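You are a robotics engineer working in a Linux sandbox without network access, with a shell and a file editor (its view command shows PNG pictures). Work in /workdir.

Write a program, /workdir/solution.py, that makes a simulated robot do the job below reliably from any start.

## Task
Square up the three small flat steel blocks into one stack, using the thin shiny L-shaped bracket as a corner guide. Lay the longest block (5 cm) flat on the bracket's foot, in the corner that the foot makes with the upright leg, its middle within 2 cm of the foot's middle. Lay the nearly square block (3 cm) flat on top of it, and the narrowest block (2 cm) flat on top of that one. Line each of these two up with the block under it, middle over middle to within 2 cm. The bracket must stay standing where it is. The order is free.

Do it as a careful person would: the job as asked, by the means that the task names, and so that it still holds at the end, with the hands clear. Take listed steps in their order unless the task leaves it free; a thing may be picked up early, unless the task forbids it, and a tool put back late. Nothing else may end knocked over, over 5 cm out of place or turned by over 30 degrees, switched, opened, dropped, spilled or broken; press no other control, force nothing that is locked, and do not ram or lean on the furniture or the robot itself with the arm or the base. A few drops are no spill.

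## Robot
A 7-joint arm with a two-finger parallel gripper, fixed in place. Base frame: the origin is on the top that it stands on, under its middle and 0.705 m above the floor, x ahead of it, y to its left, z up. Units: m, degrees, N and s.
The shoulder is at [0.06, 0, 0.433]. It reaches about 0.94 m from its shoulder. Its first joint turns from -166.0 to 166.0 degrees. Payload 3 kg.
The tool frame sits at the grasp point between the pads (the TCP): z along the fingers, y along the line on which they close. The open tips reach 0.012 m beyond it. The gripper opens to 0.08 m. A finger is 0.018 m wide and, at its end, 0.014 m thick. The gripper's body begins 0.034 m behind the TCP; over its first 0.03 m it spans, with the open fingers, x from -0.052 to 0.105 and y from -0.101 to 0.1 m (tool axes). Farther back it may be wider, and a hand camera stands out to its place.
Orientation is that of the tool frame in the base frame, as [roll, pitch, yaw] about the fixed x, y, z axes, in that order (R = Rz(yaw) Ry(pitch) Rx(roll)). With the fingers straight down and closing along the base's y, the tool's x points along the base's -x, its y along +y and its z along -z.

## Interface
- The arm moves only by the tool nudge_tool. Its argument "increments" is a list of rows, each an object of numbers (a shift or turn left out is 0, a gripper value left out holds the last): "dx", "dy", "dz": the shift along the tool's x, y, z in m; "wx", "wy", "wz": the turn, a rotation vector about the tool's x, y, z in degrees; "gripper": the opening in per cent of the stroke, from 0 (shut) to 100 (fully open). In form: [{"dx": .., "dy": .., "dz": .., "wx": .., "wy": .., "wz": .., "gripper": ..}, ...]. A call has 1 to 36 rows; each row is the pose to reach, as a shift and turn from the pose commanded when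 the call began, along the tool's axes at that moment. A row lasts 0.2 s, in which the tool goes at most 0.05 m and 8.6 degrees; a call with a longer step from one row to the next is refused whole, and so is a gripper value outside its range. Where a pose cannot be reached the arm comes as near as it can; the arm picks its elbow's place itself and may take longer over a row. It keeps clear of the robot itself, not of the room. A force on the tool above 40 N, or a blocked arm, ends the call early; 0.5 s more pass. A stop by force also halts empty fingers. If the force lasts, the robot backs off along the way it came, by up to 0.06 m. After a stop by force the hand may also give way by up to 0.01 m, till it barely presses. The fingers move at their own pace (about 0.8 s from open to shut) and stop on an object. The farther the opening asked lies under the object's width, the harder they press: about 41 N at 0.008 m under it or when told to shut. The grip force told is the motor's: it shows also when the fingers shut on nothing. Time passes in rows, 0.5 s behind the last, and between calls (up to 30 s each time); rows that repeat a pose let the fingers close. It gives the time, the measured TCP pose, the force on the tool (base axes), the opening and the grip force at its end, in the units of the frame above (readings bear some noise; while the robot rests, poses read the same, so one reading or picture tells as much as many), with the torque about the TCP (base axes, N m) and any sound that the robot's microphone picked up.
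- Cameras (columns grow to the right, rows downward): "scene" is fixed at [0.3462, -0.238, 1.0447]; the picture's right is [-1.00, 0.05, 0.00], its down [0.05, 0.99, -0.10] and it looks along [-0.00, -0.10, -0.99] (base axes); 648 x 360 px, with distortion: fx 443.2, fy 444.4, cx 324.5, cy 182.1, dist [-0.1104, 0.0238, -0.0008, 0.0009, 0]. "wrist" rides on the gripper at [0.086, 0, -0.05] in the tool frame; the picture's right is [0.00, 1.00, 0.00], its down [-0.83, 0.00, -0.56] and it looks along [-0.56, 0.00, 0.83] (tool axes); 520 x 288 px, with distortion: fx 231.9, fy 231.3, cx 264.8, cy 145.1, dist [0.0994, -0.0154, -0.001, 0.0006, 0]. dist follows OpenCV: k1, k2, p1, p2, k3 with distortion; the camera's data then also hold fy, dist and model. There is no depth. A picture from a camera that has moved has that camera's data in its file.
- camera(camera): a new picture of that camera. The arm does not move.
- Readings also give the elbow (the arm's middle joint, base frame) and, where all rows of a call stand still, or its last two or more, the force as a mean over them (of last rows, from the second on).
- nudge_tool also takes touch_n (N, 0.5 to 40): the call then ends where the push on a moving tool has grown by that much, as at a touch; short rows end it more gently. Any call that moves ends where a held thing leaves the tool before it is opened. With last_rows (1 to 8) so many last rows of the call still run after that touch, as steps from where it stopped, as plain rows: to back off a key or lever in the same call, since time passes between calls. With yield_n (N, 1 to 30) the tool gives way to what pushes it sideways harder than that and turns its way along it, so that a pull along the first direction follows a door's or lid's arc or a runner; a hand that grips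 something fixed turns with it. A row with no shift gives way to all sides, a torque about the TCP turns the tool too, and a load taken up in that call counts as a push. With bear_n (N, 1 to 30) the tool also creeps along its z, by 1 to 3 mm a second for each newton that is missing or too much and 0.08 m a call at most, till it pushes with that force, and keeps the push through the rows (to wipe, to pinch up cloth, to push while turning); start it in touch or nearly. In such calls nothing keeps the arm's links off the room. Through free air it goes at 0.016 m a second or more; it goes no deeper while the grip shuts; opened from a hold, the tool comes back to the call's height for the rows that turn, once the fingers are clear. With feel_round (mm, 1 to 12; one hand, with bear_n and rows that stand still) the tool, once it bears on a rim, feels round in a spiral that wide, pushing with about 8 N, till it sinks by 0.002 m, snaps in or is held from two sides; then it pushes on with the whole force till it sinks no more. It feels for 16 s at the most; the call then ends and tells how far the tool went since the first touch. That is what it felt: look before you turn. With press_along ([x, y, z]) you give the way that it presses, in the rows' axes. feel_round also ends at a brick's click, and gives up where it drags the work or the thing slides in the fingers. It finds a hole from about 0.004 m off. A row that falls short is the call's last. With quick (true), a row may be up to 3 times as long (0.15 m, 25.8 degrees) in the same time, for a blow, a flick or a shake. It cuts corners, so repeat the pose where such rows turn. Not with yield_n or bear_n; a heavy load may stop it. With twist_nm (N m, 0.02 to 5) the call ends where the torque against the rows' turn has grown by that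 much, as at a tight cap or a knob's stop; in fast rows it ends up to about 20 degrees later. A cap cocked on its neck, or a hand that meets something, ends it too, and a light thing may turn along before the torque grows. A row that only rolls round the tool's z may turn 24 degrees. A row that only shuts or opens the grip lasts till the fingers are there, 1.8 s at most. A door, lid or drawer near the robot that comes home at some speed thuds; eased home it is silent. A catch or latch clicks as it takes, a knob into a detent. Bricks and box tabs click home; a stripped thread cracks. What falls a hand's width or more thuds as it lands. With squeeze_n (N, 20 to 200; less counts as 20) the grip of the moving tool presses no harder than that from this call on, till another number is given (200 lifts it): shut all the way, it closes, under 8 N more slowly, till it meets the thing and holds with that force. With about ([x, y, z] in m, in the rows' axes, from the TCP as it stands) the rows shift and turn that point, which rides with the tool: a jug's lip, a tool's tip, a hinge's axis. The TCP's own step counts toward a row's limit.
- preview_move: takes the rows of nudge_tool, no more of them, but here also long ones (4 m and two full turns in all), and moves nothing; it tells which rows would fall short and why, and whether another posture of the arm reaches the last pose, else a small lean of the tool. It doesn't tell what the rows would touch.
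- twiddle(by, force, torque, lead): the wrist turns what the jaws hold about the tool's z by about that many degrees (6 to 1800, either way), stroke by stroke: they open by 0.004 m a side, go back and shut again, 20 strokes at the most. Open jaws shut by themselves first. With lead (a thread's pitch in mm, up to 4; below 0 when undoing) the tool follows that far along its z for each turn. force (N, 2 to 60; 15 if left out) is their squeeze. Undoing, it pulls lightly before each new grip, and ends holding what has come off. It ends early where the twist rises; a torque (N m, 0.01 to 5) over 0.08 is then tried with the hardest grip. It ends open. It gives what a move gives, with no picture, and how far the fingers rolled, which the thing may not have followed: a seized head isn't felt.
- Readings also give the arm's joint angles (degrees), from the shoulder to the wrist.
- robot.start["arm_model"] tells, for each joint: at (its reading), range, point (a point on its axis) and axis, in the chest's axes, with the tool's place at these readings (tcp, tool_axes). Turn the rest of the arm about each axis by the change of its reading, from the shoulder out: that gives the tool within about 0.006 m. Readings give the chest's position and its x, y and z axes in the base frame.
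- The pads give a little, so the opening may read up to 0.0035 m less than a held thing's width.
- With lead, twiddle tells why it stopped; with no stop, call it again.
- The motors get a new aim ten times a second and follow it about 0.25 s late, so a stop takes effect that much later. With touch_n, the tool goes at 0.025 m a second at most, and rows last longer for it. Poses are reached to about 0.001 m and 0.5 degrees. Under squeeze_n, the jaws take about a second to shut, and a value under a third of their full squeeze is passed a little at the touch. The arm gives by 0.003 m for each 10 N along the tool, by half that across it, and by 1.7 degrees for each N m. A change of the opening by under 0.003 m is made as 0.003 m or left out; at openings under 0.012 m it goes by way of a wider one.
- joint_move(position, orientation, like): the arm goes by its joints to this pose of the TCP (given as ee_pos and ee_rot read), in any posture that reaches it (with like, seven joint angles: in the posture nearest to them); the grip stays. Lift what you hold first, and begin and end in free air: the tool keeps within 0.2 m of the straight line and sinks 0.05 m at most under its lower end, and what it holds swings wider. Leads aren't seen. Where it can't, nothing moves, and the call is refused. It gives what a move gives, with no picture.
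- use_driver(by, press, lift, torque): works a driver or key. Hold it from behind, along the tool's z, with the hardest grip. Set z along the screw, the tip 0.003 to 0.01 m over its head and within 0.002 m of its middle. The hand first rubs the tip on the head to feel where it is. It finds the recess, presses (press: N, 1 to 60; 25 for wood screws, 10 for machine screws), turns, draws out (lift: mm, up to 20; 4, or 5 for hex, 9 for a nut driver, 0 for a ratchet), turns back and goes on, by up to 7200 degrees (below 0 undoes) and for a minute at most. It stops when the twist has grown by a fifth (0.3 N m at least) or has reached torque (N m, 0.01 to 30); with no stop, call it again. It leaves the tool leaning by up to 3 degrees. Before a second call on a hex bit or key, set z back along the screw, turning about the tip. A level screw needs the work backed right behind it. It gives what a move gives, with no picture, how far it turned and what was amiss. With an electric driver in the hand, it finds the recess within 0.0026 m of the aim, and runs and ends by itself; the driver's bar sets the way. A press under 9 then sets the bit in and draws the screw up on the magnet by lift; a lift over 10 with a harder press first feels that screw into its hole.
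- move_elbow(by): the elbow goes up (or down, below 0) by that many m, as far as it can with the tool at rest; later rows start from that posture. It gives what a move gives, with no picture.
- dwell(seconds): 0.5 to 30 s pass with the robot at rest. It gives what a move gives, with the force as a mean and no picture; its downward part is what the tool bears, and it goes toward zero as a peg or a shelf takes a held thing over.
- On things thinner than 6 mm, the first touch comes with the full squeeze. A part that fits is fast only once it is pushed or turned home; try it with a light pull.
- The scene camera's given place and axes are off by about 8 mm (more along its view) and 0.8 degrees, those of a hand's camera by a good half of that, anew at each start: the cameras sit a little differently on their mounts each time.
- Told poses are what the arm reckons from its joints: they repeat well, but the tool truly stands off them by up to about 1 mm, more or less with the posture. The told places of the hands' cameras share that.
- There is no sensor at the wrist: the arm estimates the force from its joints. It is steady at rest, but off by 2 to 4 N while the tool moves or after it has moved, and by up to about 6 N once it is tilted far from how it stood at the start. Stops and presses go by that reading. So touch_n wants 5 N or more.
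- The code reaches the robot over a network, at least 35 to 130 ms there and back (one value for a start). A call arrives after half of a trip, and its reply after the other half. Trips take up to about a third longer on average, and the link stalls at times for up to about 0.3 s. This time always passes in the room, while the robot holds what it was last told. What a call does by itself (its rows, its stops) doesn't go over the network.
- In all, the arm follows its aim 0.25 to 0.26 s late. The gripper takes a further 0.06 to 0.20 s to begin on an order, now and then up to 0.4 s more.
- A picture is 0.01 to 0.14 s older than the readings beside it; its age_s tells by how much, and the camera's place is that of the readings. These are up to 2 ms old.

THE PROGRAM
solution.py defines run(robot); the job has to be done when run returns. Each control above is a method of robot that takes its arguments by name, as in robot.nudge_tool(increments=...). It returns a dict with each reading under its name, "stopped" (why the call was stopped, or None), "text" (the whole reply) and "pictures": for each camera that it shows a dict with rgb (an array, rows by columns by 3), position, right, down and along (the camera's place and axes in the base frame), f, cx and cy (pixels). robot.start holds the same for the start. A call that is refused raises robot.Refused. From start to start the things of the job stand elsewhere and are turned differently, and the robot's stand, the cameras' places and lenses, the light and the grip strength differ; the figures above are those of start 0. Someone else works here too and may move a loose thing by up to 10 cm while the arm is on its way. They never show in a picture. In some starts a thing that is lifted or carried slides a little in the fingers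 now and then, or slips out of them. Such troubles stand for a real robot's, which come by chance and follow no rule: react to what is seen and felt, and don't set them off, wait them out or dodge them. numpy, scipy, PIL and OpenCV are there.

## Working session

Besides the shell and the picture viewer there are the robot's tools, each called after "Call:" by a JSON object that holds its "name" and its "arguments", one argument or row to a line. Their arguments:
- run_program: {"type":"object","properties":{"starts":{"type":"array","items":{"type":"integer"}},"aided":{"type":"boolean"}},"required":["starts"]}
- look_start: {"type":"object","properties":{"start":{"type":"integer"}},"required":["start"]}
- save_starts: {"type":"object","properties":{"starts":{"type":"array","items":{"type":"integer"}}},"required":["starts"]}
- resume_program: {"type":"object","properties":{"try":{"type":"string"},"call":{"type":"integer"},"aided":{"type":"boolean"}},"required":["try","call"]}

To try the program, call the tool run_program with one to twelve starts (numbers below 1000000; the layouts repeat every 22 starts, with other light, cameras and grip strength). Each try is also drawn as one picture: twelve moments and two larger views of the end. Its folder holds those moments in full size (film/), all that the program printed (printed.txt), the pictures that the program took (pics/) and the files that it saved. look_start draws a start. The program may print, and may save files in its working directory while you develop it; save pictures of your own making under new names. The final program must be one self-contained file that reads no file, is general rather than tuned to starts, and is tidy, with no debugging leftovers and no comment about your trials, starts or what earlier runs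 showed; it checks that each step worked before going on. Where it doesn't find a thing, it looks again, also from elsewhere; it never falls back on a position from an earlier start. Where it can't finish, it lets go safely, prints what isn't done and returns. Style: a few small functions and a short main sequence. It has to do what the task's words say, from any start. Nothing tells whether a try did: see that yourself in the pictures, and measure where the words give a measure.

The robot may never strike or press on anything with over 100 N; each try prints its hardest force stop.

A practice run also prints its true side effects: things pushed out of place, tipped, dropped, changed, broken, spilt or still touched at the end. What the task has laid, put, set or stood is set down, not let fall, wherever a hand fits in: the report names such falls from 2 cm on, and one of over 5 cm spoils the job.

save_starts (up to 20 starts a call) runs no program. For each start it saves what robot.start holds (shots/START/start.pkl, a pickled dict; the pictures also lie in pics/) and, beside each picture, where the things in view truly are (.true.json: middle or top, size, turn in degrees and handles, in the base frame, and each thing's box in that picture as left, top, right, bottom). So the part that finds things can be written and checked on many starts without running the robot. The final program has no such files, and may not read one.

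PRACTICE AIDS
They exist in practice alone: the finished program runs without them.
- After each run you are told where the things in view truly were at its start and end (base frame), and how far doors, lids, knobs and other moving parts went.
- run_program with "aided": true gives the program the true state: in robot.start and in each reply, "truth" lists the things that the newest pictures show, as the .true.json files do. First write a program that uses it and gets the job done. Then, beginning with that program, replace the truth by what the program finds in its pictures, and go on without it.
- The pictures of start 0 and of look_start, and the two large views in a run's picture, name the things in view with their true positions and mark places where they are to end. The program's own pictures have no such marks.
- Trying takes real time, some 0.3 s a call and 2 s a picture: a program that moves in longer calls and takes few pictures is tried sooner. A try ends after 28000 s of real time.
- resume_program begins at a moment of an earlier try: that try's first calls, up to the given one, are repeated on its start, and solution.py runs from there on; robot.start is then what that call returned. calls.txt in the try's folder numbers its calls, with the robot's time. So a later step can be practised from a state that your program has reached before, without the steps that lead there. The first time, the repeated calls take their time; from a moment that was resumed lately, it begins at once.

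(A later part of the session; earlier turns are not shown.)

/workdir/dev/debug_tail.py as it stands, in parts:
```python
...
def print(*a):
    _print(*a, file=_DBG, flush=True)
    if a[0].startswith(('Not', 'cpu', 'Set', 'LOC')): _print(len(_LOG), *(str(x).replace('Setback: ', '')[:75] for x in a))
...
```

View /workdir/runs/027_start322/film.png

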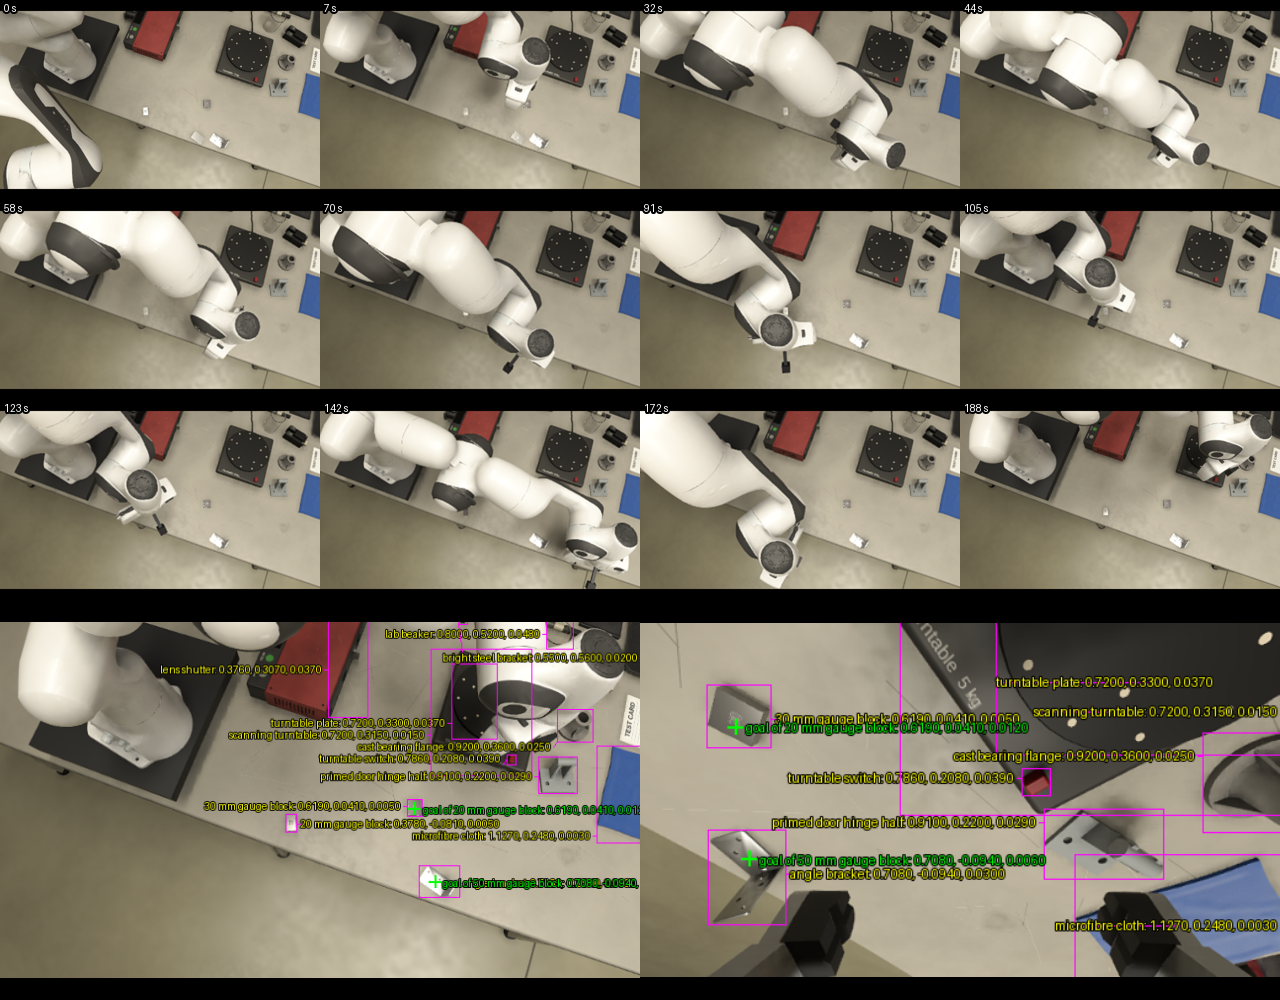

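View /workdir/runs/027_start327/film.png

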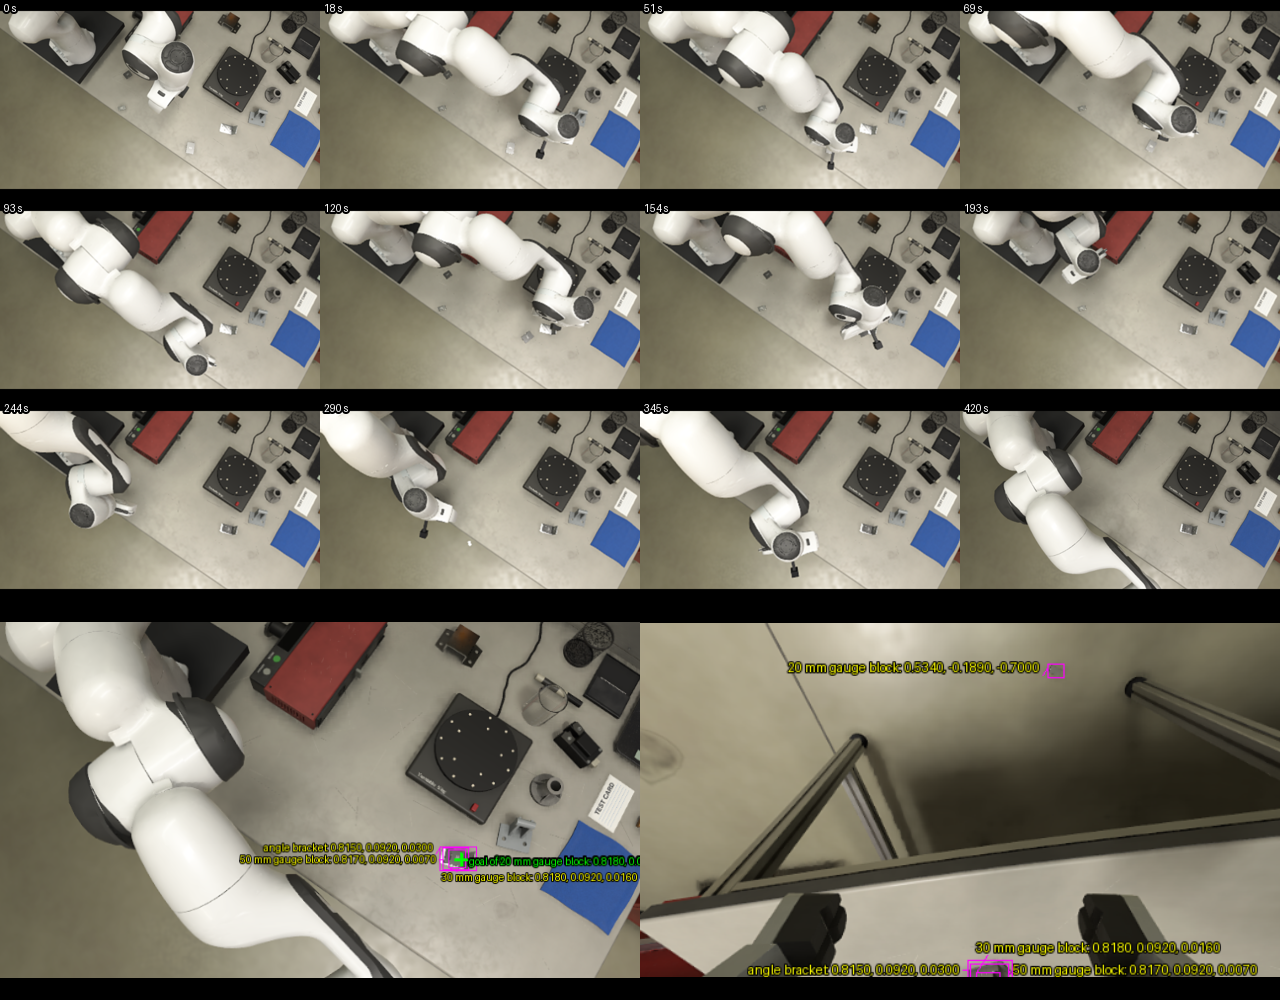

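View /workdir/runs/027_start324/film.png

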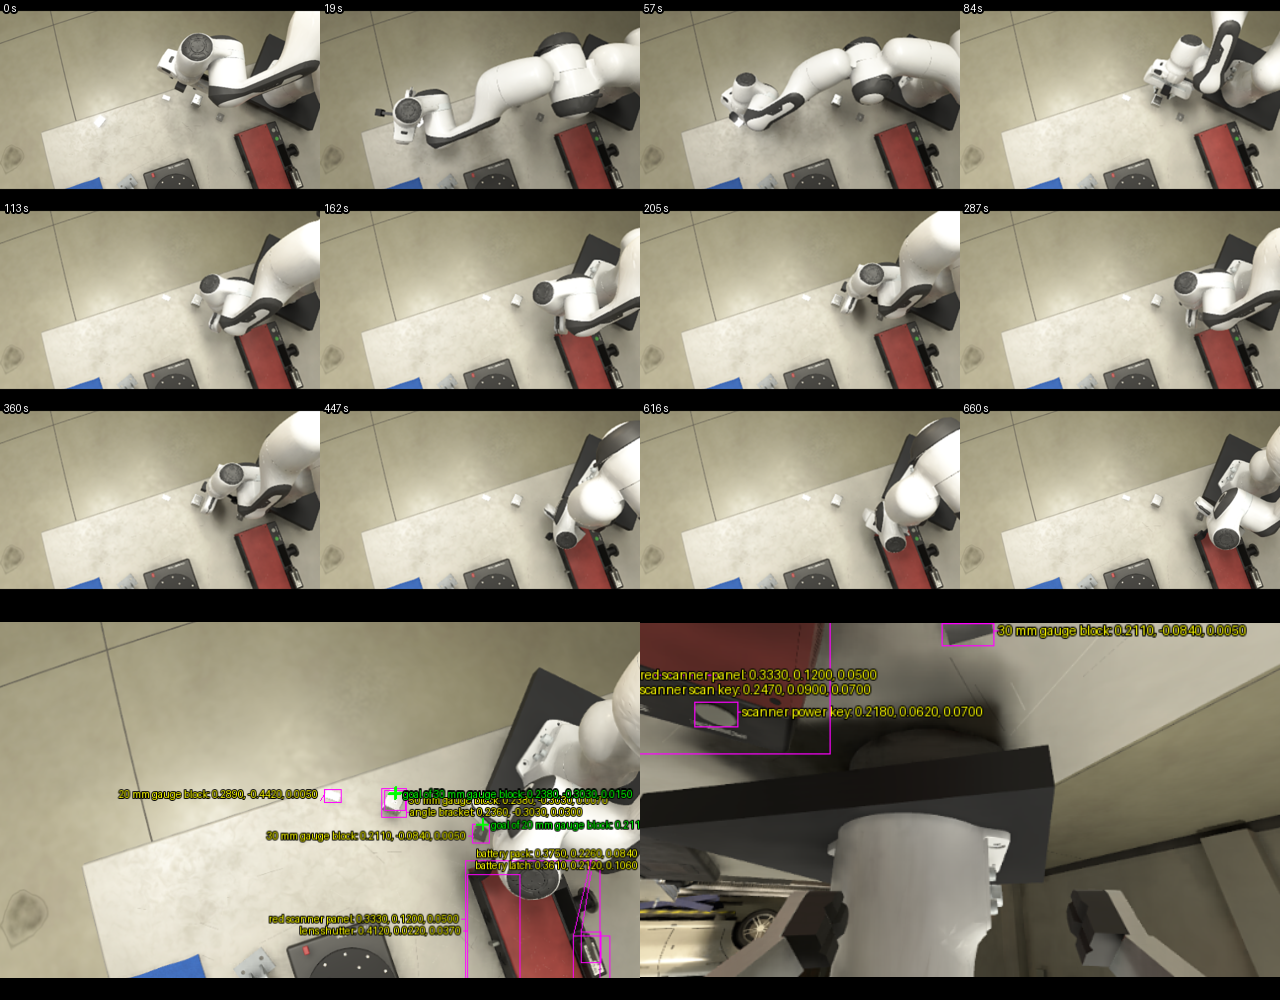

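```bash
cd /workdir/dev; cat debug_tail.py; cat lib.py; cat t34.py; ls ../runs | tr '\n' ' '
```

```text
# ---- development tail
import pickle as _pk, time as _time
np.set_printoptions(precision=4, suppress=True, linewidth=200)
_LOG = []
_DBG = open('debug.txt', 'w'); _print = print
def print(*a):
    _print(*a, file=_DBG, flush=True)
    if a[0].startswith(('Not', 'cpu', 'Set', 'LOC')): _print(len(_LOG), *(str(x).replace('Setback: ', '')[:75] for x in a))
_run = run
def _fmt(p): return f"[{p[0,3]:.4f} {p[1,3]:.4f} {p[2,3]:.4f}] yaw {yaw_of(p):.1f}"
def _wrap(cls, name, show):
    f = getattr(cls, name)
    def g(self, *a, **k):
        r = f(self, *a, **k); show(self, r, *a, **k); return r
    setattr(cls, name, g)
_T = {}
def _truth(r):
    for t in r.get('truth', []) or []: _T[t['name'][:2]] = t
def _photo(self, view):
    _LOG.append(dict(kind='view', pic=_T.get('pic'), truth=_T.get('truth'), cmd=self.arm.pose.copy(), reply={k: v for k, v in self.arm.reply.items() if k not in ('truth', 'pictures')}, mount=self.mount, places={s.name: p for s, p in self.places.items()}, stacked=len(self.stacked()), who=[f.function for f in __import__('inspect').stack()[2:6]]))
    p = self.arm.pose
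    print(f"  pic {len(_LOG)-1} t={self.arm.reply['t']:.1f} at {p[:3,3].round(3)} h {heading_of(p):.0f} lean {np.degrees(np.arcsin(p[2,0])):.0f}", _LOG[-1]['who'][:3])
_wrap(Bench, 'photograph', _photo)
_wrap(Bench, 'believe', lambda self, r, view, found: print('     seen', [(s.shape.name, _fmt(s.pose), f'{s.trust:.2f} {s.shown:.2f}', self.places.get(s.shape) is s.pose) for s in found]) if found else None)
_wrap(Stacker, 'plan', lambda self, r, block, aside: print(f"PLAN {block.name} from {_fmt(self.bench.places[block])} to {_fmt(r[1])} aside {aside} span {r[0].span:.3f} lean {np.degrees(np.arcsin(r[0].hold[2,0])):.0f} offset {r[0].hold[:2,3]} cost {r[0].cost:.2f}"))
_wrap(Arm, 'lower', lambda self, r, goal, speed, force: print(f"     lower touch={r} z {self.pose[2,3]:.4f} goal {goal[2,3]:.4f} F {self.reply['ft_force']}") if r or speed < .01 else None)
_wrap(Bench, 'calibrate', lambda self, r: print('MOUNT', self.mount[:3, 3], _fmt(self.places[BRACKET])))
_wrap(Bench, 'review', lambda self, r: print('REVIEW', len(self.stacked()), [((np.linalg.inv(self.seat(b)) @ self.places[b])[:3, 3] * 1e3).round(1) for b in BLOCKS if b in self.places and self.height(b) > 0]))
_locate = locate
def locate(block, *a):
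    r = _locate(block, *a); print(f"LOCATE {block.name} {_fmt(r[0])} tilt {np.degrees(np.arccos(min(1, r[0][2,2]))):.0f} support {r[1]:.2f}"); return r
_refit = refit
def refit(shape, views, pose, *a, **k):
    r = _refit(shape, views, pose, *a, **k); d = np.linalg.inv(pose) @ r[0]
    print(f"     refit {shape.name} n={len(views)} support {r[1]:.2f} moved {(d[:3,3]*1e3).round(1)} {yaw_of(d):.1f}"); return r
class _Spy:
    def __init__(self, robot): self._r = robot; self.start = robot.start; self.Refused = robot.Refused; self.low = 1
    def camera(self, **k):
        r = self._r.camera(**k); _T['pic'] = r['pictures'][k['camera']]; _T['truth'] = r.get('truth'); return r
    def __getattr__(self, name):
        f = getattr(self._r, name)
        def g(**k):
            r = f(**k)
            if r.get('stopped') and 'as much as was asked' not in r['stopped']: print('     STOP', name, r['t'], r['ee_pos'], r['stopped'], r.get('sound'))
            return r
        return g
def run(robot):
    t0 = _time.process_time()
    try: _run(_Spy(robot))
    finally:
        print('cpu', _time.process_time() - t0); _pk.dump(_LOG, open('log.pkl', 'wb'))
_wrap(Bench, 'inspect', lambda self, r, block, views, spot: print('LOCATED up %.2f' % self.places[block][2, 2], [round(float(number_shown(views, s)), 2) for s in self.places[block] @ SIDES]) if block in self.places else None)
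from collections import namedtuple
import pickle,sys,itertools,time,glob,json
exec(open('/workdir/dev/p1_motion.py').read())
exec(open('/workdir/dev/p2_vision.py').read())
exec(open('/workdir/dev/p3_job.py').read())
sys.path.insert(0,'/workdir/dev')
from mont import mont
NAME={'angle bracket':BRACKET,'50 mm gauge block':BLOCKS[0],'30 mm gauge block':BLOCKS[1],'20 mm gauge block':BLOCKS[2]}
def true_poses(truth):
    out={}
    for t in truth:
        if t['name'] in NAME:
            c=t['centre']; z=c[2]-t['size'][2]/2
            out[NAME[t['name']]]=shift(c[0],c[1],0 if z<0.0012 else z)@turn('z',t['yaw'])
    return out
def draw(im,view,shape,pose,col,S=1):
    px,n,w=view.outline(shape,np.linalg.inv(view.pose)@pose[None])
    for p,ww in zip(px[0],w[0]):
        if ww>0: cv2.circle(im,(int(round((p.real+.5)*S-.5)),int(round((p.imag+.5)*S-.5))),1 if ww>.31 and S>1 else 0,col,-1)
def yaw(p): return np.degrees(np.arctan2(p[...,1,0],p[...,0,0]))
FINGER0=np.array([(x,y,z) for x in (-.01,.01) for y,z in ((-.002,.012),(.015,.012),(-.002,-.012),(.005,-.04),(.05,-.034))])
def wview(pic,reply,mount=np.eye(4)):
    v=View(pic,mount)
    for side in (1,-1): v.hide(read_pose(reply),[(FINGER0+[0,reply['width']/2,0])*[1,side,1]],0)
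    return v
np.set_printoptions(precision=2,suppress=True,linewidth=200)
def lview(e,mount=None):
    m=e['mount'] if mount is None else mount
    view=View(e['pic'],np.eye(4) if m is None else m)
    finger = np.concatenate(FINGER.corners)+[0,e['reply']['width']/2,0]
    return view.without(e['cmd'],[finger,finger*[1,-1,1]],5)
def logs(*pats):
    for pat in pats:
        for d in sorted(glob.glob(f'/workdir/runs/{pat}/log.pkl')):
            yield d.split('/')[-2], pickle.load(open(d,'rb'))
def tpose(e,shape):
    t=[t for t in e['truth'] if NAME.get(t['name']) is shape]
    return true_poses(t).get(shape)
exec(open('/workdir/dev/lib.py').read())
ims=[]
for a in sys.argv[1:]:
    n,i=a.split(':'); name,L=next(logs(n)); ims.append(L[int(i)]['pic']['rgb'][...,::-1])
mont(ims,'/tmp/m.png',2,1)
003_start3 004_start4 005_start12 006_start11 006_start34 007_start0 007_start1 007_start10 007_start13 007_start14 007_start2 007_start3 007_start5 007_start6 007_start7 007_start8 007_start9 008_start0 009_start0 009_start9 010_start23 010_start24 010_start25 010_start26 010_start27 010_start28 010_start29 010_start30 011_start30 012_start30 013_start23 013_start30 014_start30 014_start31 014_start32 014_start33 014_start35 014_start36 014_start37 014_start38 014_start39 014_start40 014_start41 014_start42 015_start30 015_start32 015_start37 015_start41 016_start45 016_start48 016_start56 017_start44 017_start47 017_start50 018_start43 018_start46 018_start49 018_start51 019_start52 019_start53 019_start54 019_start55 020_start57 020_start58 020_start59 020_start60 020_start61 020_start62 020_start63 020_start64 020_start65 020_start66 021_start111 021_start112 021_start113 021_start114 021_start115 021_start116 021_start117 021_start118 021_start119 021_start120 021_start121 025_start114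 025_start204 025_start228 025_start240 025_start242 025_start245 026_start206 026_start254 027_start320 027_start321 027_start322 027_start323 027_start324 027_start325 027_start326 027_start327 027_start328 027_start329 027_start330 
```

```bash
cd /workdir/runs; for d in 0*; do if [ -f $d/debug.txt ] && grep -q "slipped" $d/debug.txt; then echo "== $d"; grep -E "PLAN|STOP|slipped|LOCATE " $d/debug.txt | cut -c1-190; fi; done | head -150
```

```text
== 015_start41
PLAN 5 cm block from [0.7192 -0.0759 0.0000] yaw -64.4 to [0.8154 0.0928 0.0025] yaw 18.9 aside False span 0.035 lean 20 offset [0. 0.] cost 0.00
PLAN 5 cm block from [0.8181 -0.0930 0.0000] yaw -66.8 to [0.8154 0.0928 0.0025] yaw 18.9 aside False span 0.035 lean 20 offset [0. 0.] cost 0.00
     STOP nudge_tool 64.5 [0.8171, -0.0907, 0.0783] stopped in row 4: the held thing left the tool; the commanded pose is now the measured one None
Setback: a block slipped out of the fingers
LOCATE 5 cm block [0.8185 -0.0912 0.0000] yaw -63.4 tilt 0 support 0.88
PLAN 5 cm block from [0.8185 -0.0912 0.0000] yaw -63.4 to [0.8154 0.0924 0.0025] yaw 18.9 aside False span 0.035 lean 20 offset [-0.01  0.  ] cost 0.30
PLAN 3 cm block from [0.2816 0.0418 0.0000] yaw 162.7 to [0.8165 0.0927 0.0115] yaw 19.1 aside False span 0.035 lean 20 offset [-0.006  0.   ] cost 0.30
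     STOP nudge_tool 160.3 [0.2872, 0.0395, 0.0779] stopped in row 4: the held thing left the tool; the commanded pose is now the measured one None
Setback: a block slipped out of the fingers
LOCATE 3 cm block [0.2854 0.0386 0.0000] yaw -13.1 tilt 0 support 0.91
PLAN 3 cm block from [0.2854 0.0386 0.0000] yaw 166.9 to [0.8168 0.0926 0.0115] yaw 19.5 aside False span 0.035 lean 20 offset [-0.006  0.   ] cost 0.30
PLAN 2 cm block from [0.3541 -0.1056 0.0000] yaw 143.2 to [0.8166 0.0925 0.0205] yaw 19.3 aside False span 0.035 lean 10 offset [0. 0.] cost 0.25
     STOP joint_move 285.9 [0.5829, -0.0099, 0.1239] the held thing left the tool; the commanded pose is now the measured one None
Setback: a block slipped out of the fingers
LOCATE 2 cm block [0.5785 -0.0164 0.0000] yaw 70.5 tilt 0 support 0.93
PLAN 2 cm block from [0.5785 -0.0164 0.0000] yaw 70.5 to [0.8165 0.0928 0.0205] yaw 19.1 aside False span 0.035 lean 10 offset [0. 0.] cost 0.25
== 016_start56
PLAN 5 cm block from [0.7077 -0.0202 0.0000] yaw -129.2 to [0.5978 0.1085 0.0025] yaw -84.2 aside False span 0.035 lean 20 offset [-0.01  0.  ] cost 0.30
LOCATE 3 cm block [0.4743 0.0026 0.0146] yaw -123.0 tilt 90 support 0.86
PLAN 3 cm block from [0.4664 0.0071 0.0146] yaw 57.0 to [0.5977 0.1074 0.0115] yaw 96.0 aside False span 0.035 lean -30 offset [0.0144 0.    ] cost 5.95
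PLAN 3 cm block from [0.5971 0.1157 0.0115] yaw -83.8 to [0.5976 0.1076 0.0115] yaw -84.2 aside False span 0.035 lean 20 offset [-0.006  0.   ] cost 0.30
     STOP nudge_tool 236.6 [0.5961, 0.1218, 0.1255] stopped in row 6: the held thing left the tool; the commanded pose is now the measured one None
Setback: a block slipped out of the fingers
LOCATE 3 cm block [0.5705 0.1071 0.0065] yaw -83.6 tilt 23 support 0.85
PLAN 3 cm block from [0.5705 0.1071 0.0065] yaw 96.4 to [0.5200 0.0000 0.0000] yaw -60.0 aside False span 0.030 lean 10 offset [0.    0.007] cost 1.55
     STOP nudge_tool 289.5 [0.5583, 0.105, 0.1095] stopped in row 6: the held thing left the tool; the commanded pose is now the measured one None
Setback: a block slipped out of the fingers
LOCATE 3 cm block [0.5652 0.1026 0.0063] yaw -70.1 tilt 15 support 0.77
PLAN 3 cm block from [0.5652 0.1026 0.0063] yaw -70.1 to [0.4800 0.0000 0.0000] yaw -150.0 aside False span 0.030 lean 0 offset [-0.    -0.007] cost 3.80
PLAN 3 cm block from [0.4797 0.0016 0.0000] yaw -150.2 to [0.5978 0.1076 0.0115] yaw -83.6 aside False span 0.035 lean 20 offset [-0.006  0.   ] cost 0.30
LOCATE 2 cm block [0.3273 -0.0403 0.0000] yaw 90.3 tilt 0 support 0.87
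PLAN 2 cm block from [0.3273 -0.0403 0.0000] yaw 90.3 to [0.5984 0.1075 0.0205] yaw -84.4 aside False span 0.035 lean 20 offset [-0.004  0.   ] cost 1.80
PLAN 2 cm block from [0.3618 -0.0417 0.0000] yaw -135.4 to [0.5982 0.1077 0.0205] yaw -83.9 aside False span 0.035 lean 10 offset [0. 0.] cost 0.25
== 017_start50
PLAN 5 cm block from [0.8201 0.0037 0.0090] yaw -114.6 to [0.7200 -0.0045 0.0257] yaw 90.0 aside True span 0.035 lean 30 offset [ 0. -0.] cost 3.76
     STOP nudge_tool 57.2 [0.8192, 0.0032, 0.1174] stopped in row 6: the held thing left the tool; the commanded pose is now the measured one None
Setback: a block slipped out of the fingers
LOCATE 5 cm block [0.8154 0.0011 0.0171] yaw 75.1 tilt 90 support 0.85
LOCATE 5 cm block [0.8156 0.0010 0.0168] yaw 75.3 tilt 90 support 0.85
LOCATE 5 cm block [0.8155 0.0011 0.0170] yaw 75.4 tilt 90 support 0.87
LOCATE 5 cm block [0.8241 -0.0012 0.0167] yaw 75.3 tilt 90 support 0.86
LOCATE 5 cm block [0.8155 0.0012 0.0169] yaw 75.2 tilt 90 support 0.87
LOCATE 5 cm block [0.8242 -0.0013 0.0166] yaw 75.5 tilt 90 support 0.87
LOCATE 5 cm block [0.8243 -0.0012 0.0169] yaw 75.5 tilt 90 support 0.88
LOCATE 5 cm block [0.8154 0.0011 0.0169] yaw 75.4 tilt 90 support 0.87
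LOCATE 5 cm block [0.8153 0.0011 0.0165] yaw 75.4 tilt 90 support 0.86
LOCATE 5 cm block [0.8243 -0.0012 0.0166] yaw 75.2 tilt 90 support 0.84
PLAN 5 cm block from [0.8243 -0.0012 0.0166] yaw 75.2 to [0.7208 -0.0387 0.0060] yaw 150.0 aside True span 0.050 lean 60 offset [-0.    -0.007] cost 5.30
     STOP nudge_tool 264.4 [0.8098, 0.0029, 0.1157] stopped in row 6: the held thing left the tool; the commanded pose is now the measured one None
Setback: a block slipped out of the fingers
LOCATE 5 cm block [0.8289 0.0613 0.0248] yaw -24.5 tilt 89 support 0.87
== 019_start52
PLAN 5 cm block from [0.6127 0.5552 0.0000] yaw -46.1 to [0.4000 0.4400 0.0000] yaw 60.0 aside False span 0.050 lean 10 offset [0. 0.] cost 1.25
     STOP joint_move 43.9 [0.609, 0.5544, 0.1257] the held thing left the tool; the commanded pose is now the measured one None
Setback: a block slipped out of the fingers
LOCATE 5 cm block [0.6113 0.5540 0.0000] yaw -48.6 tilt 0 support 0.89
PLAN 5 cm block from [0.6113 0.5540 0.0000] yaw -48.6 to [0.4000 0.4400 0.0000] yaw 60.0 aside False span 0.050 lean 10 offset [0. 0.] cost 1.25
PLAN 5 cm block from [0.3999 0.4409 0.0000] yaw -119.3 to [0.5136 0.5097 0.0025] yaw -34.0 aside False span 0.035 lean 20 offset [-0.01  0.  ] cost 0.30
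PLAN 3 cm block from [0.1689 0.2916 0.0000] yaw -44.4 to [0.5143 0.5092 0.0115] yaw -33.9 aside False span 0.035 lean 10 offset [-0.006  0.   ] cost 2.05
LOCATE 3 cm block [0.4809 0.5281 0.0056] yaw -34.3 tilt 21 support 0.84
PLAN 3 cm block from [0.4809 0.5281 0.0056] yaw -34.3 to [0.5150 0.5087 0.0115] yaw -34.0 aside False span 0.035 lean 20 offset [-0.006  0.   ] cost 0.30
PLAN 2 cm block from [0.2053 0.2516 0.0000] yaw -178.0 to [0.5146 0.5089 0.0205] yaw -34.0 aside False span 0.035 lean 20 offset [-0.004  0.   ] cost 0.30
== 019_start53
PLAN 5 cm block from [0.8289 -0.1157 0.0000] yaw -49.7 to [0.6184 -0.0049 0.0025] yaw -140.8 aside False span 0.035 lean 30 offset [0. 0.] cost 0.25
     STOP joint_move 55.0 [0.7249, -0.0422, 0.1238] the held thing left the tool; the commanded pose is now the measured one None
Setback: a block slipped out of the fingers
LOCATE 5 cm block [0.7215 -0.0407 0.0000] yaw -85.9 tilt 0 support 0.91
PLAN 5 cm block from [0.7215 -0.0407 0.0000] yaw 94.1 to [0.6180 -0.0045 0.0025] yaw -140.4 aside False span 0.035 lean 20 offset [-0.01  0.  ] cost 0.30
     STOP nudge_tool 108.7 [0.7221, -0.052, 0.0772] stopped in row 4: the held thing left the tool; the commanded pose is now the measured one None
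Setback: a block slipped out of the fingers
LOCATE 5 cm block [0.7212 -0.0404 0.0000] yaw -86.1 tilt 0 support 0.91
PLAN 5 cm block from [0.7212 -0.0404 0.0000] yaw 93.9 to [0.6182 -0.0049 0.0025] yaw -140.6 aside False span 0.035 lean 20 offset [-0.01  0.  ] cost 0.30
     STOP nudge_tool 164.7 [0.7217, -0.051, 0.0996] stopped in row 5: the held thing left the tool; the commanded pose is now the measured one None
Setback: a block slipped out of the fingers
LOCATE 5 cm block [0.7211 -0.0605 0.0000] yaw -22.0 tilt 0 support 0.93
PLAN 5 cm block from [0.7211 -0.0605 0.0000] yaw 158.0 to [0.6181 -0.0049 0.0025] yaw -140.6 aside False span 0.035 lean 20 offset [-0.01  0.  ] cost 0.30
PLAN 3 cm block from [0.2862 0.0301 0.0000] yaw -147.4 to [0.6169 -0.0053 0.0115] yaw -140.7 aside False span 0.035 lean 20 offset [0. 0.] cost 0.00
LOCATE 3 cm block [0.6615 0.0364 0.0000] yaw 44.2 tilt 0 support 0.90
LOCATE 3 cm block [0.6609 0.0356 0.0000] yaw 45.2 tilt 0 support 0.92
PLAN 3 cm block from [0.6609 0.0356 0.0090] yaw 45.2 to [0.4378 -0.0039 0.0157] yaw 60.0 aside False span 0.035 lean 30 offset [ 0.006 -0.   ] cost 4.06
     STOP nudge_tool 351.9 [0.4341, -0.0096, 0.0792] stopped in row 10: the held thing left the tool; the commanded pose is now the measured one None
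Setback: a block slipped out of the fingers
LOCATE 3 cm block [0.4387 -0.0032 0.0000] yaw 75.7 tilt 0 support 0.90
PLAN 3 cm block from [0.4387 -0.0032 0.0000] yaw 75.7 to [0.6168 -0.0052 0.0115] yaw -140.5 aside False span 0.035 lean 20 offset [-0.006  0.   ] cost 0.30
PLAN 2 cm block from [0.5544 -0.0287 0.0000] yaw -50.5 to [0.4800 0.0000 0.0000] yaw 90.0 aside False span 0.020 lean 20 offset [0. 0.] cost 1.00
LOCATE 2 cm block [0.6515 0.0199 0.0101] yaw 34.9 tilt 89 support 0.89
PLAN 2 cm block from [0.6515 0.0199 0.0101] yaw 34.9 to [0.6170 -0.0054 0.0205] yaw -140.7 aside False span 0.035 lean 60 offset [-0.004  0.   ] cost 4.30
     STOP nudge_tool 518.0 [0.6632, 0.0295, 0.1186] stopped in row 6: the held thing left the tool; the commanded pose is now the measured one None
Setback: a block slipped out of the fingers
LOCATE 2 cm block [0.6190 -0.0035 0.0214] yaw 40.2 tilt 4 support 0.60
LOCATE 2 cm block [0.6338 0.0084 0.0116] yaw 41.1 tilt 7 support 0.53
LOCATE 2 cm block [0.6754 -0.1265 0.0000] yaw -61.4 tilt 0 support 0.82
PLAN 2 cm block from [0.6754 -0.1265 0.0000] yaw -61.4 to [0.6169 -0.0055 0.0205] yaw -140.8 aside False span 0.035 lean 20 offset [-0.004  0.   ] cost 0.30
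== 020_start58
PLAN 5 cm block from [0.6237 -0.1110 0.0000] yaw -18.8 to [0.7117 -0.0949 0.0025] yaw -16.2 aside False span 0.035 lean 20 offset [-0.01  0.  ] cost 0.30
PLAN 5 cm block from [0.6097 -0.0613 0.0000] yaw 154.9 to [0.7117 -0.0949 0.0025] yaw -16.2 aside False span 0.035 lean 20 offset [0. 0.] cost 0.00
     STOP nudge_tool 67.9 [0.6088, -0.0614, 0.0781] stopped in row 4: the held thing left the tool; the commanded pose is now the measured one None
Setback: a block slipped out of the fingers
LOCATE 5 cm block [0.6085 -0.0622 0.0000] yaw -26.1 tilt 0 support 0.94
PLAN 5 cm block from [0.6085 -0.0622 0.0000] yaw 153.9 to [0.7114 -0.0952 0.0025] yaw -16.6 aside False span 0.035 lean 20 offset [-0.01  0.  ] cost 0.30
PLAN 3 cm block from [0.6198 0.0420 0.0000] yaw 18.3 to [0.7124 -0.0957 0.0115] yaw -16.3 aside False span 0.035 lean 20 offset [-0.006  0.   ] cost 0.30
     STOP nudge_tool 177.3 [0.6132, 0.0388, 0.1251] stopped in row 7: the held thing left the tool; the commanded pose is now the measured one None
Setback: a block slipped out of the fingers
LOCATE 3 cm block [0.6188 0.0431 0.0000] yaw 18.8 tilt 0 support 0.90
PLAN 3 cm block from [0.6188 0.0431 0.0000] yaw 18.8 to [0.7128 -0.0953 0.0115] yaw -17.0 aside False span 0.035 lean 20 offset [-0.006  0.   ] cost 0.30
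PLAN 2 cm block from [0.3791 -0.0795 0.0000] yaw -157.4 to [0.7126 -0.0953 0.0205] yaw -17.2 aside False span 0.035 lean 20 offset [-0.004  0.   ] cost 0.30
     STOP nudge_tool 268.0 [0.3822, -0.0796, 0.082] stopped in row 4: the held thing left the tool; the commanded pose is now the measured one None
Setback: a block slipped out of the fingers
LOCATE 2 cm block [0.3906 -0.0794 0.0000] yaw 26.6 tilt 0 support 0.92
PLAN 2 cm block from [0.3906 -0.0794 0.0000] yaw -153.4 to [0.7126 -0.0958 0.0205] yaw -16.2 aside False span 0.035 lean 20 offset [-0.004  0.   ] cost 0.30
== 020_start60
PLAN 5 cm block from [0.5323 -0.6728 0.0000] yaw 168.9 to [0.2368 -0.3033 0.0025] yaw -177.4 aside False span 0.035 lean -30 offset [0.01 0.  ] cost 1.25
PLAN 3 cm block from [0.2580 -0.1706 0.0000] yaw 90.8 to [0.2369 -0.3037 0.0115] yaw 2.8 aside False span 0.035 lean 30 offset [-0.006  0.   ] cost 0.55
PLAN 2 cm block from [0.2886 -0.4416 0.0000] yaw -174.3 to [0.2370 -0.3033 0.0205] yaw 2.5 aside False span 0.035 lean 20 offset [-0.004  0.   ] cost 0.30
     STOP joint_move 183.9 [0.2638, -0.3979, 0.1246] the held thing left the tool; the commanded pose is now the measured one None
Setback: a block slipped out of the fingers
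LOCATE 2 cm block [0.2917 -0.4190 0.0000] yaw -41.7 tilt 0 support 0.92
PLAN 2 cm block from [0.2917 -0.4190 0.0090] yaw 138.3 to [0.3161 -0.4022 0.0182] yaw -60.0 aside False span 0.020 lean 30 offset [ 0.    -0.007] cost 5.06
     STOP nudge_tool 256.6 [0.3109, -0.4056, 0.0501] stopped in row 16: the held thing left the tool; the commanded pose is now the measured one None
Setback: a block slipped out of the fingers
LOCATE 2 cm block [0.2945 -0.4152 0.0000] yaw -60.6 tilt 0 support 0.88
PLAN 2 cm block from [0.2945 -0.4152 0.0000] yaw 119.4 to [0.2370 -0.3038 0.0205] yaw 3.2 aside False span 0.035 lean 20 offset [-0.004  0.   ] cost 0.30
== 020_start65
PLAN 5 cm block from [0.7673 -0.0230 0.0000] yaw -95.1 to [0.6130 0.0050 0.0025] yaw -161.6 aside False span 0.035 lean 30 offset [0. 0.] cost 0.25
     STOP nudge_tool 51.6 [0.7679, -0.0233, 0.1248] stopped in row 7: the held thing left the tool; the commanded pose is now the measured one None
Setback: a block slipped out of the fingers
LOCATE 5 cm block [0.7715 -0.0316 0.0172] yaw 33.9 tilt 90 support 0.81
PLAN 5 cm block from [0.7715 -0.0316 0.0172] yaw -146.1 to [0.5196 -0.0407 0.0030] yaw 150.0 aside False span 0.050 lean -40 offset [0.    0.007] cost 3.00
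     STOP joint_move 116.0 [0.5176, -0.0437, 0.1254] the held thing left the tool; the commanded pose is now the measured one None
Setback: a block slipped out of the fingers
LOCATE 5 cm block [0.5255 -0.0296 0.0000] yaw -30.9 tilt 0 support 0.88
PLAN 5 cm block from [0.5255 -0.0296 0.0000] yaw -30.9 to [0.6133 0.0051 0.0025] yaw -162.1 aside False span 0.035 lean 20 offset [0. 0.] cost 0.00
PLAN 3 cm block from [0.6067 0.0733 0.0000] yaw 152.9 to [0.5200 0.0400 0.0000] yaw -120.0 aside False span 0.030 lean 10 offset [-0.    -0.007] cost 1.55
     STOP joint_move 230.9 [0.5866, 0.0701, 0.1198] the held thing left the tool; the commanded pose is now the measured one None
Setback: a block slipped out of the fingers
LOCATE 3 cm block [0.5992 0.0678 0.0000] yaw -0.4 tilt 0 support 0.84
PLAN 3 cm block from [0.5992 0.0674 0.0000] yaw -178.5 to [0.5200 0.0400 0.0000] yaw -120.0 aside False span 0.030 lean 20 offset [0.    0.007] cost 1.30
     STOP nudge_tool 269.6 [0.5995, 0.0602, 0.0863] stopped in row 4: the held thing left the tool; the commanded pose is now the measured one None
Setback: a block slipped out of the fingers
LOCATE 3 cm block [0.5955 0.0599 0.0000] yaw 34.8 tilt 0 support 0.88
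PLAN 3 cm block from [0.5960 0.0592 0.0000] yaw -145.7 to [0.4800 0.0000 0.0000] yaw 60.0 aside False span 0.030 lean 20 offset [0. 0.] cost 1.00
     STOP nudge_tool 308.9 [0.5962, 0.0596, 0.1246] stopped in row 7: the held thing left the tool; the commanded pose is now the measured one None
Setback: a block slipped out of the fingers
LOCATE 3 cm block [0.5937 0.0564 0.0000] yaw 28.4 tilt 0 support 0.82
PLAN 3 cm block from [0.5939 0.0563 0.0000] yaw -151.6 to [0.4800 0.0000 0.0000] yaw 90.0 aside False span 0.030 lean 20 offset [0. 0.] cost 1.00
PLAN 3 cm block from [0.4795 0.0005 0.0000] yaw 90.9 to [0.6132 0.0052 0.0115] yaw -162.3 aside False span 0.035 lean 30 offset [-0.006  0.   ] cost 2.05
PLAN 2 cm block from [0.3193 -0.0655 0.0000] yaw -178.5 to [0.6131 0.0055 0.0205] yaw -162.0 aside False span 0.035 lean 20 offset [-0.004  0.   ] cost 0.30
== 025_start114
PLAN 5 cm block from [0.5899 -0.1106 0.0000] yaw 24.6 to [0.7706 -0.0236 0.0025] yaw -35.4 aside False span 0.035 lean 20 offset [-0.01  0.  ] cost 0.30
```

```bash
cd /workdir/runs/027_start327; cat calls.txt | awk '{printf "%s:%s:%s ", $1,$2,substr($4,1,3)}' | fold -w 200; echo; python3 - <<'E'
import json,glob,numpy as np
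for f in sorted(glob.glob('pics/*wrist.json')):
    j=json.load(open(f)); p=np.array(j['position']); a=np.array(j['along']); g=p-a*p[2]/a[2]
    print(f[5:8],p.round(3),g[:2].round(3),end=' | ')
print(j.keys())
E
ls film; python3 -c "import mujoco" 2>&1 | tail -1; cat printed.txt
```

```text
1:0.8:nud 2:0.9:cam 3:4.8:joi 4:4.8:cam 5:7.1:joi 6:7.2:cam 7:9.2:joi 8:9.3:cam 9:11.0:joi 10:11.1:cam 11:13.3:joi 12:15.3:joi 13:15.4:cam 14:18.3:joi 15:18.4:cam 16:21.4:joi 17:21.4:cam 18:28.7:joi 1
9:28.8:cam 20:31.7:joi 21:31.8:cam 22:33.7:nud 23:38.8:joi 24:38.8:cam 25:39.8:nud 26:44.0:nud 27:44.1:cam 28:45.1:nud 29:47.0:nud 30:49.0:nud 31:50.7:nud 32:52.1:nud 33:53.2:nud 34:54.6:nud 35:57.3:j
oi 36:57.3:cam 37:60.2:joi 38:60.3:cam 39:63.3:joi 40:63.4:cam 41:66.4:joi 42:66.4:cam 43:68.5:joi 44:68.6:cam 45:72.0:joi 46:72.0:cam 47:75.1:joi 48:75.2:cam 49:78.1:joi 50:78.2:cam 51:81.0:nud 52:88
.0:joi 53:88.0:cam 54:89.0:nud 55:93.2:nud 56:93.3:cam 57:94.3:nud 58:96.0:nud 59:98.0:nud 60:99.6:nud 61:101.6:nud 62:106.0:joi 63:107.3:nud 64:110.6:joi 65:110.7:cam 66:113.5:joi 67:113.6:cam 68:116
.6:joi 69:116.7:cam 70:119.8:joi 71:119.9:cam 72:121.6:joi 73:121.7:cam 74:125.0:joi 75:125.0:cam 76:128.2:joi 77:128.2:cam 78:131.2:joi 79:131.3:cam 80:134.2:nud 81:138.2:joi 82:138.2:cam 83:139.3:nu
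d 84:143.2:nud 85:143.3:cam 86:144.3:nud 87:146.3:nud 88:148.2:nud 89:149.9:nud 90:151.8:nud 91:154.2:joi 92:156.5:joi 93:157.3:joi 94:157.4:cam 95:158.6:nud 96:163.6:nud 97:164.9:nud 98:167.4:nud 99:
168.4:nud 100:170.4:nud 101:171.5:nud 102:173.0:joi 103:173.9:joi 104:173.9:cam 105:176.9:joi 106:177.0:cam 107:180.2:joi 108:180.2:cam 109:183.3:joi 110:183.3:cam 111:186.8:joi 112:188.5:joi 113:189.
3:joi 114:189.3:cam 115:191.3:nud 116:192.9:joi 117:193.0:cam 118:194.0:nud 119:198.0:nud 120:198.0:cam 121:199.1:nud 122:200.8:nud 123:202.7:nud 124:203.9:nud 125:205.8:nud 126:207.8:joi 127:211.5:jo
i 128:213.1:joi 129:213.1:cam 130:214.4:nud 131:218.9:nud 132:220.3:nud 133:222.3:nud 134:223.2:nud 135:225.0:nud 136:226.1:nud 137:227.8:joi 138:228.7:joi 139:228.7:cam 140:231.6:joi 141:231.6:cam 14
2:234.7:joi 143:234.7:cam 144:237.8:joi 145:237.8:cam 146:241.5:joi 147:243.3:joi 148:244.1:joi 149:244.1:cam 150:246.0:nud 151:247.2:joi 152:247.3:cam 153:248.3:nud 154:252.2:nud 155:252.3:cam 156:25
3.3:nud 157:255.1:nud 158:256.8:nud 159:258.0:nud 160:259.9:nud 161:261.5:nud 162:263.8:joi 163:267.4:joi 164:268.5:joi 165:268.6:cam 166:271.4:joi 167:271.5:cam 168:274.5:joi 169:274.6:cam 170:277.6:
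joi 171:277.7:cam 172:281.4:joi 173:282.9:joi 174:283.7:joi 175:283.8:cam 176:285.9:joi 177:287.0:joi 178:287.1:cam 179:290.1:joi 180:290.2:cam 181:292.5:joi 182:292.6:cam 183:293.4:cam 184:302.4:joi 
185:302.4:cam 186:304.5:joi 187:306.2:joi 188:306.3:cam 189:309.6:joi 190:309.6:cam 191:314.2:joi 192:314.2:cam 193:316.6:joi 194:318.4:joi 195:319.4:joi 196:319.4:cam 197:321.5:joi 198:324.4:joi 199:
324.5:cam 200:326.5:joi 201:328.4:joi 202:330.4:joi 203:330.4:cam 204:332.7:joi 205:336.0:joi 206:338.0:joi 207:338.1:cam 208:341.6:joi 209:342.4:joi 210:342.5:cam 211:345.1:joi 212:347.0:joi 213:347.
0:cam 214:351.2:joi 215:354.7:joi 216:354.8:cam 217:357.2:joi 218:358.7:joi 219:358.8:cam 220:361.1:joi 221:364.1:joi 222:364.2:cam 223:370.6:joi 224:372.1:joi 225:372.1:cam 226:375.5:joi 227:377.8:jo
i 228:377.9:cam 229:379.9:joi 230:381.6:joi 231:381.6:cam 232:387.2:joi 233:388.9:joi 234:389.0:cam 235:391.2:joi 236:393.4:joi 237:394.9:joi 238:394.9:cam 239:397.0:joi 240:398.7:joi 241:401.2:joi 24
2:401.2:cam 243:407.7:joi 244:408.6:joi 245:408.6:cam 246:410.4:joi 247:412.4:joi 248:412.4:cam 249:415.9:joi 250:418.4:joi 251:419.4:joi 252:419.4:cam 253:420.2:nud 
000 [0.433 0.034 0.349] [0.669 0.033] | 004 [0.636 0.091 0.24 ] [0.799 0.092] | 007 [ 0.553 -0.078  0.24 ] [ 0.716 -0.078] | 009 [0.275 0.038 0.341] [0.27  0.038] | 011 [ 0.284 -0.108  0.267] [ 0.351 -0.107] | 015 [0.713 0.009 0.176] [0.826 0.043] | 018 [ 0.798 -0.039  0.176] [0.763 0.075] | 020 [0.941 0.075 0.176] [0.826 0.041] | 023 [0.731 0.19  0.175] [0.765 0.075] | 025 [0.671 0.076 0.241] [ 0.718 -0.08 ] | 029 [ 0.748 -0.137  0.189] [ 0.71 -0.06] | 033 [ 0.748 -0.139  0.109] [ 0.727 -0.094] | 044 [0.898 0.119 0.175] [0.784 0.08 ] | 046 [ 0.832 -0.029  0.176] [0.793 0.085] | 049 [0.7   0.053 0.175] [0.813 0.091] | 051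 [0.757 0.198 0.175] [0.795 0.084] | 054 [0.664 0.086 0.24 ] [ 0.716 -0.07 ] | 056 [ 0.603 -0.107  0.176] [ 0.716 -0.068] | 059 [ 0.754 -0.181  0.175] [ 0.715 -0.068] | 061 [ 0.829 -0.03   0.175] [ 0.715 -0.069] | 066 [ 0.71  -0.004  0.189] [ 0.72  -0.088] | 070 [ 0.71  -0.004  0.109] [ 0.716 -0.052] | 081 [0.898 0.117 0.175] [0.784 0.08 ] | 084 [ 0.832 -0.03   0.175] [0.794 0.084] | 086 [0.7   0.054 0.175] [0.812 0.09 ] | 089 [0.757 0.197 0.175] [0.795 0.083] | 091 [0.71  0.171 0.24 ] [0.763 0.015] | 093 [ 0.648 -0.021  0.176] [0.761 0.016] | 096 [ 0.799 -0.098  0.176] [0.76  0.016] | 098 [0.875 0.053 0.175] [0.761 0.015] | 102 [ 0.74  -0.053  0.202] [ 0.754 -0.004] | 105 [ 0.74  -0.054  0.122] [ 0.748 -0.024] | 116 [0.847 0.102 0.202] [0.799 0.085] | 128 [0.898 0.118 0.176] [0.786 0.08 ] | 130 [ 0.832 -0.029  0.175] [0.794 0.084] | 132 [0.7   0.053 0.175] [0.814 0.091] | 135 [0.757 0.197 0.175] [0.794 0.083] | 139 [0.281 0.037 0.281] [0.279 0.04 ] | 142 [0.221 0.06  0.202] [0.268 0.044] | 146 [0.222 0.059 0.123] [0.251 0.05 ] | 156 [0.85  0.102 0.202] [0.801 0.085] | 167 [0.9   0.118 0.176] [0.787 0.08 ] | 170 [ 0.833 -0.029  0.175] [0.795 0.084] | 172 [0.702 0.053 0.175] [0.815 0.091] | 174 [0.758 0.197 0.176] [0.797 0.084] | 179 [ 0.332 -0.044  0.267] [ 0.353 -0.109] | 182 [ 0.308 -0.07   0.202] [ 0.347 -0.101] | 185 [ 0.307 -0.071  0.122] [ 0.331 -0.09 ] | 196 [0.9   0.119 0.176] [0.786 0.079] | 198 [ 0.834 -0.03   0.175] [0.796 0.084] | 201 [0.702 0.052 0.175] [0.815 0.091] | 203 [0.758 0.197 0.175] [0.796 0.084] | 207 [ 0.337 -0.046  0.267] [ 0.357 -0.111] | 210 [ 0.246 -0.148  0.176] [ 0.358 -0.11 ] | 213 [ 0.396 -0.223  0.175] [ 0.357 -0.11 ] | 215 [ 0.471 -0.072  0.176] [ 0.358 -0.111] | 218 [0.39  0.097 0.24 ] [ 0.442 -0.057] | 221 [0.638 0.309 0.276] [0.885 0.51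 ] | 224 [0.753 0.44  0.3  ] [0.579 0.545] | 226 [0.608 0.494 0.276] [0.93  0.487] | 230 [0.274 0.01  0.28 ] [0.269 0.01 ] | 233 [ 0.479 -0.263  0.24 ] [ 0.398 -0.119] | 238 [0.898 0.262 0.24 ] [0.789 0.139] | 242 [ 0.508 -0.06   0.24 ] [ 0.66 -0.12] | 245 [ 0.787 -0.284  0.24 ] [ 0.789 -0.12 ] | 249 [ 0.432 -0.124  0.241] [ 0.269 -0.121] | 252 [0.689 0.136 0.241] [0.79 0.01] | 255 [0.235 0.082 0.267] [0.269 0.14 ] | 259 [ 0.82  -0.022  0.24 ] [0.659 0.008] | 262 [0.376 0.171 0.24 ] [0.401 0.009] | 265 [ 0.257 -0.328  0.24 ] [ 0.399 -0.25 ] | 268 [0.523 0.032 0.24 ] [0.4   0.139] | 272 [0.719 0.292 0.241] [0.66  0.139] | 276 [ 0.202 -0.249  0.267] [ 0.27 -0.25] | 281 [ 0.583 -0.275  0.24 ] [ 0.529 -0.121] | 285 [ 0.787 -0.148  0.24 ] [ 0.659 -0.252] | 288 [0.651 0.354 0.24 ] [0.791 0.27 ] | 292 [ 0.758 -0.41   0.24 ] [ 0.788 -0.25 ] | dict_keys(['position', 'right', 'down', 'along', 'f', 'cx', 'cy', 'fy', 'dist', 'model', 'age_s'])
00_0s.png
01_18s.png
02_51s.png
03_69s.png
04_93s.png
05_120s.png
06_154s.png
07_193s.png
08_244s.png
09_290s.png
10_345s.png
11_420s.png
Setback: a block slipped out of the fingers
Setback: a block slipped out of the fingers
Setback: a block slipped out of the fingers
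Not done: the 2 cm block is not on the stack.
```

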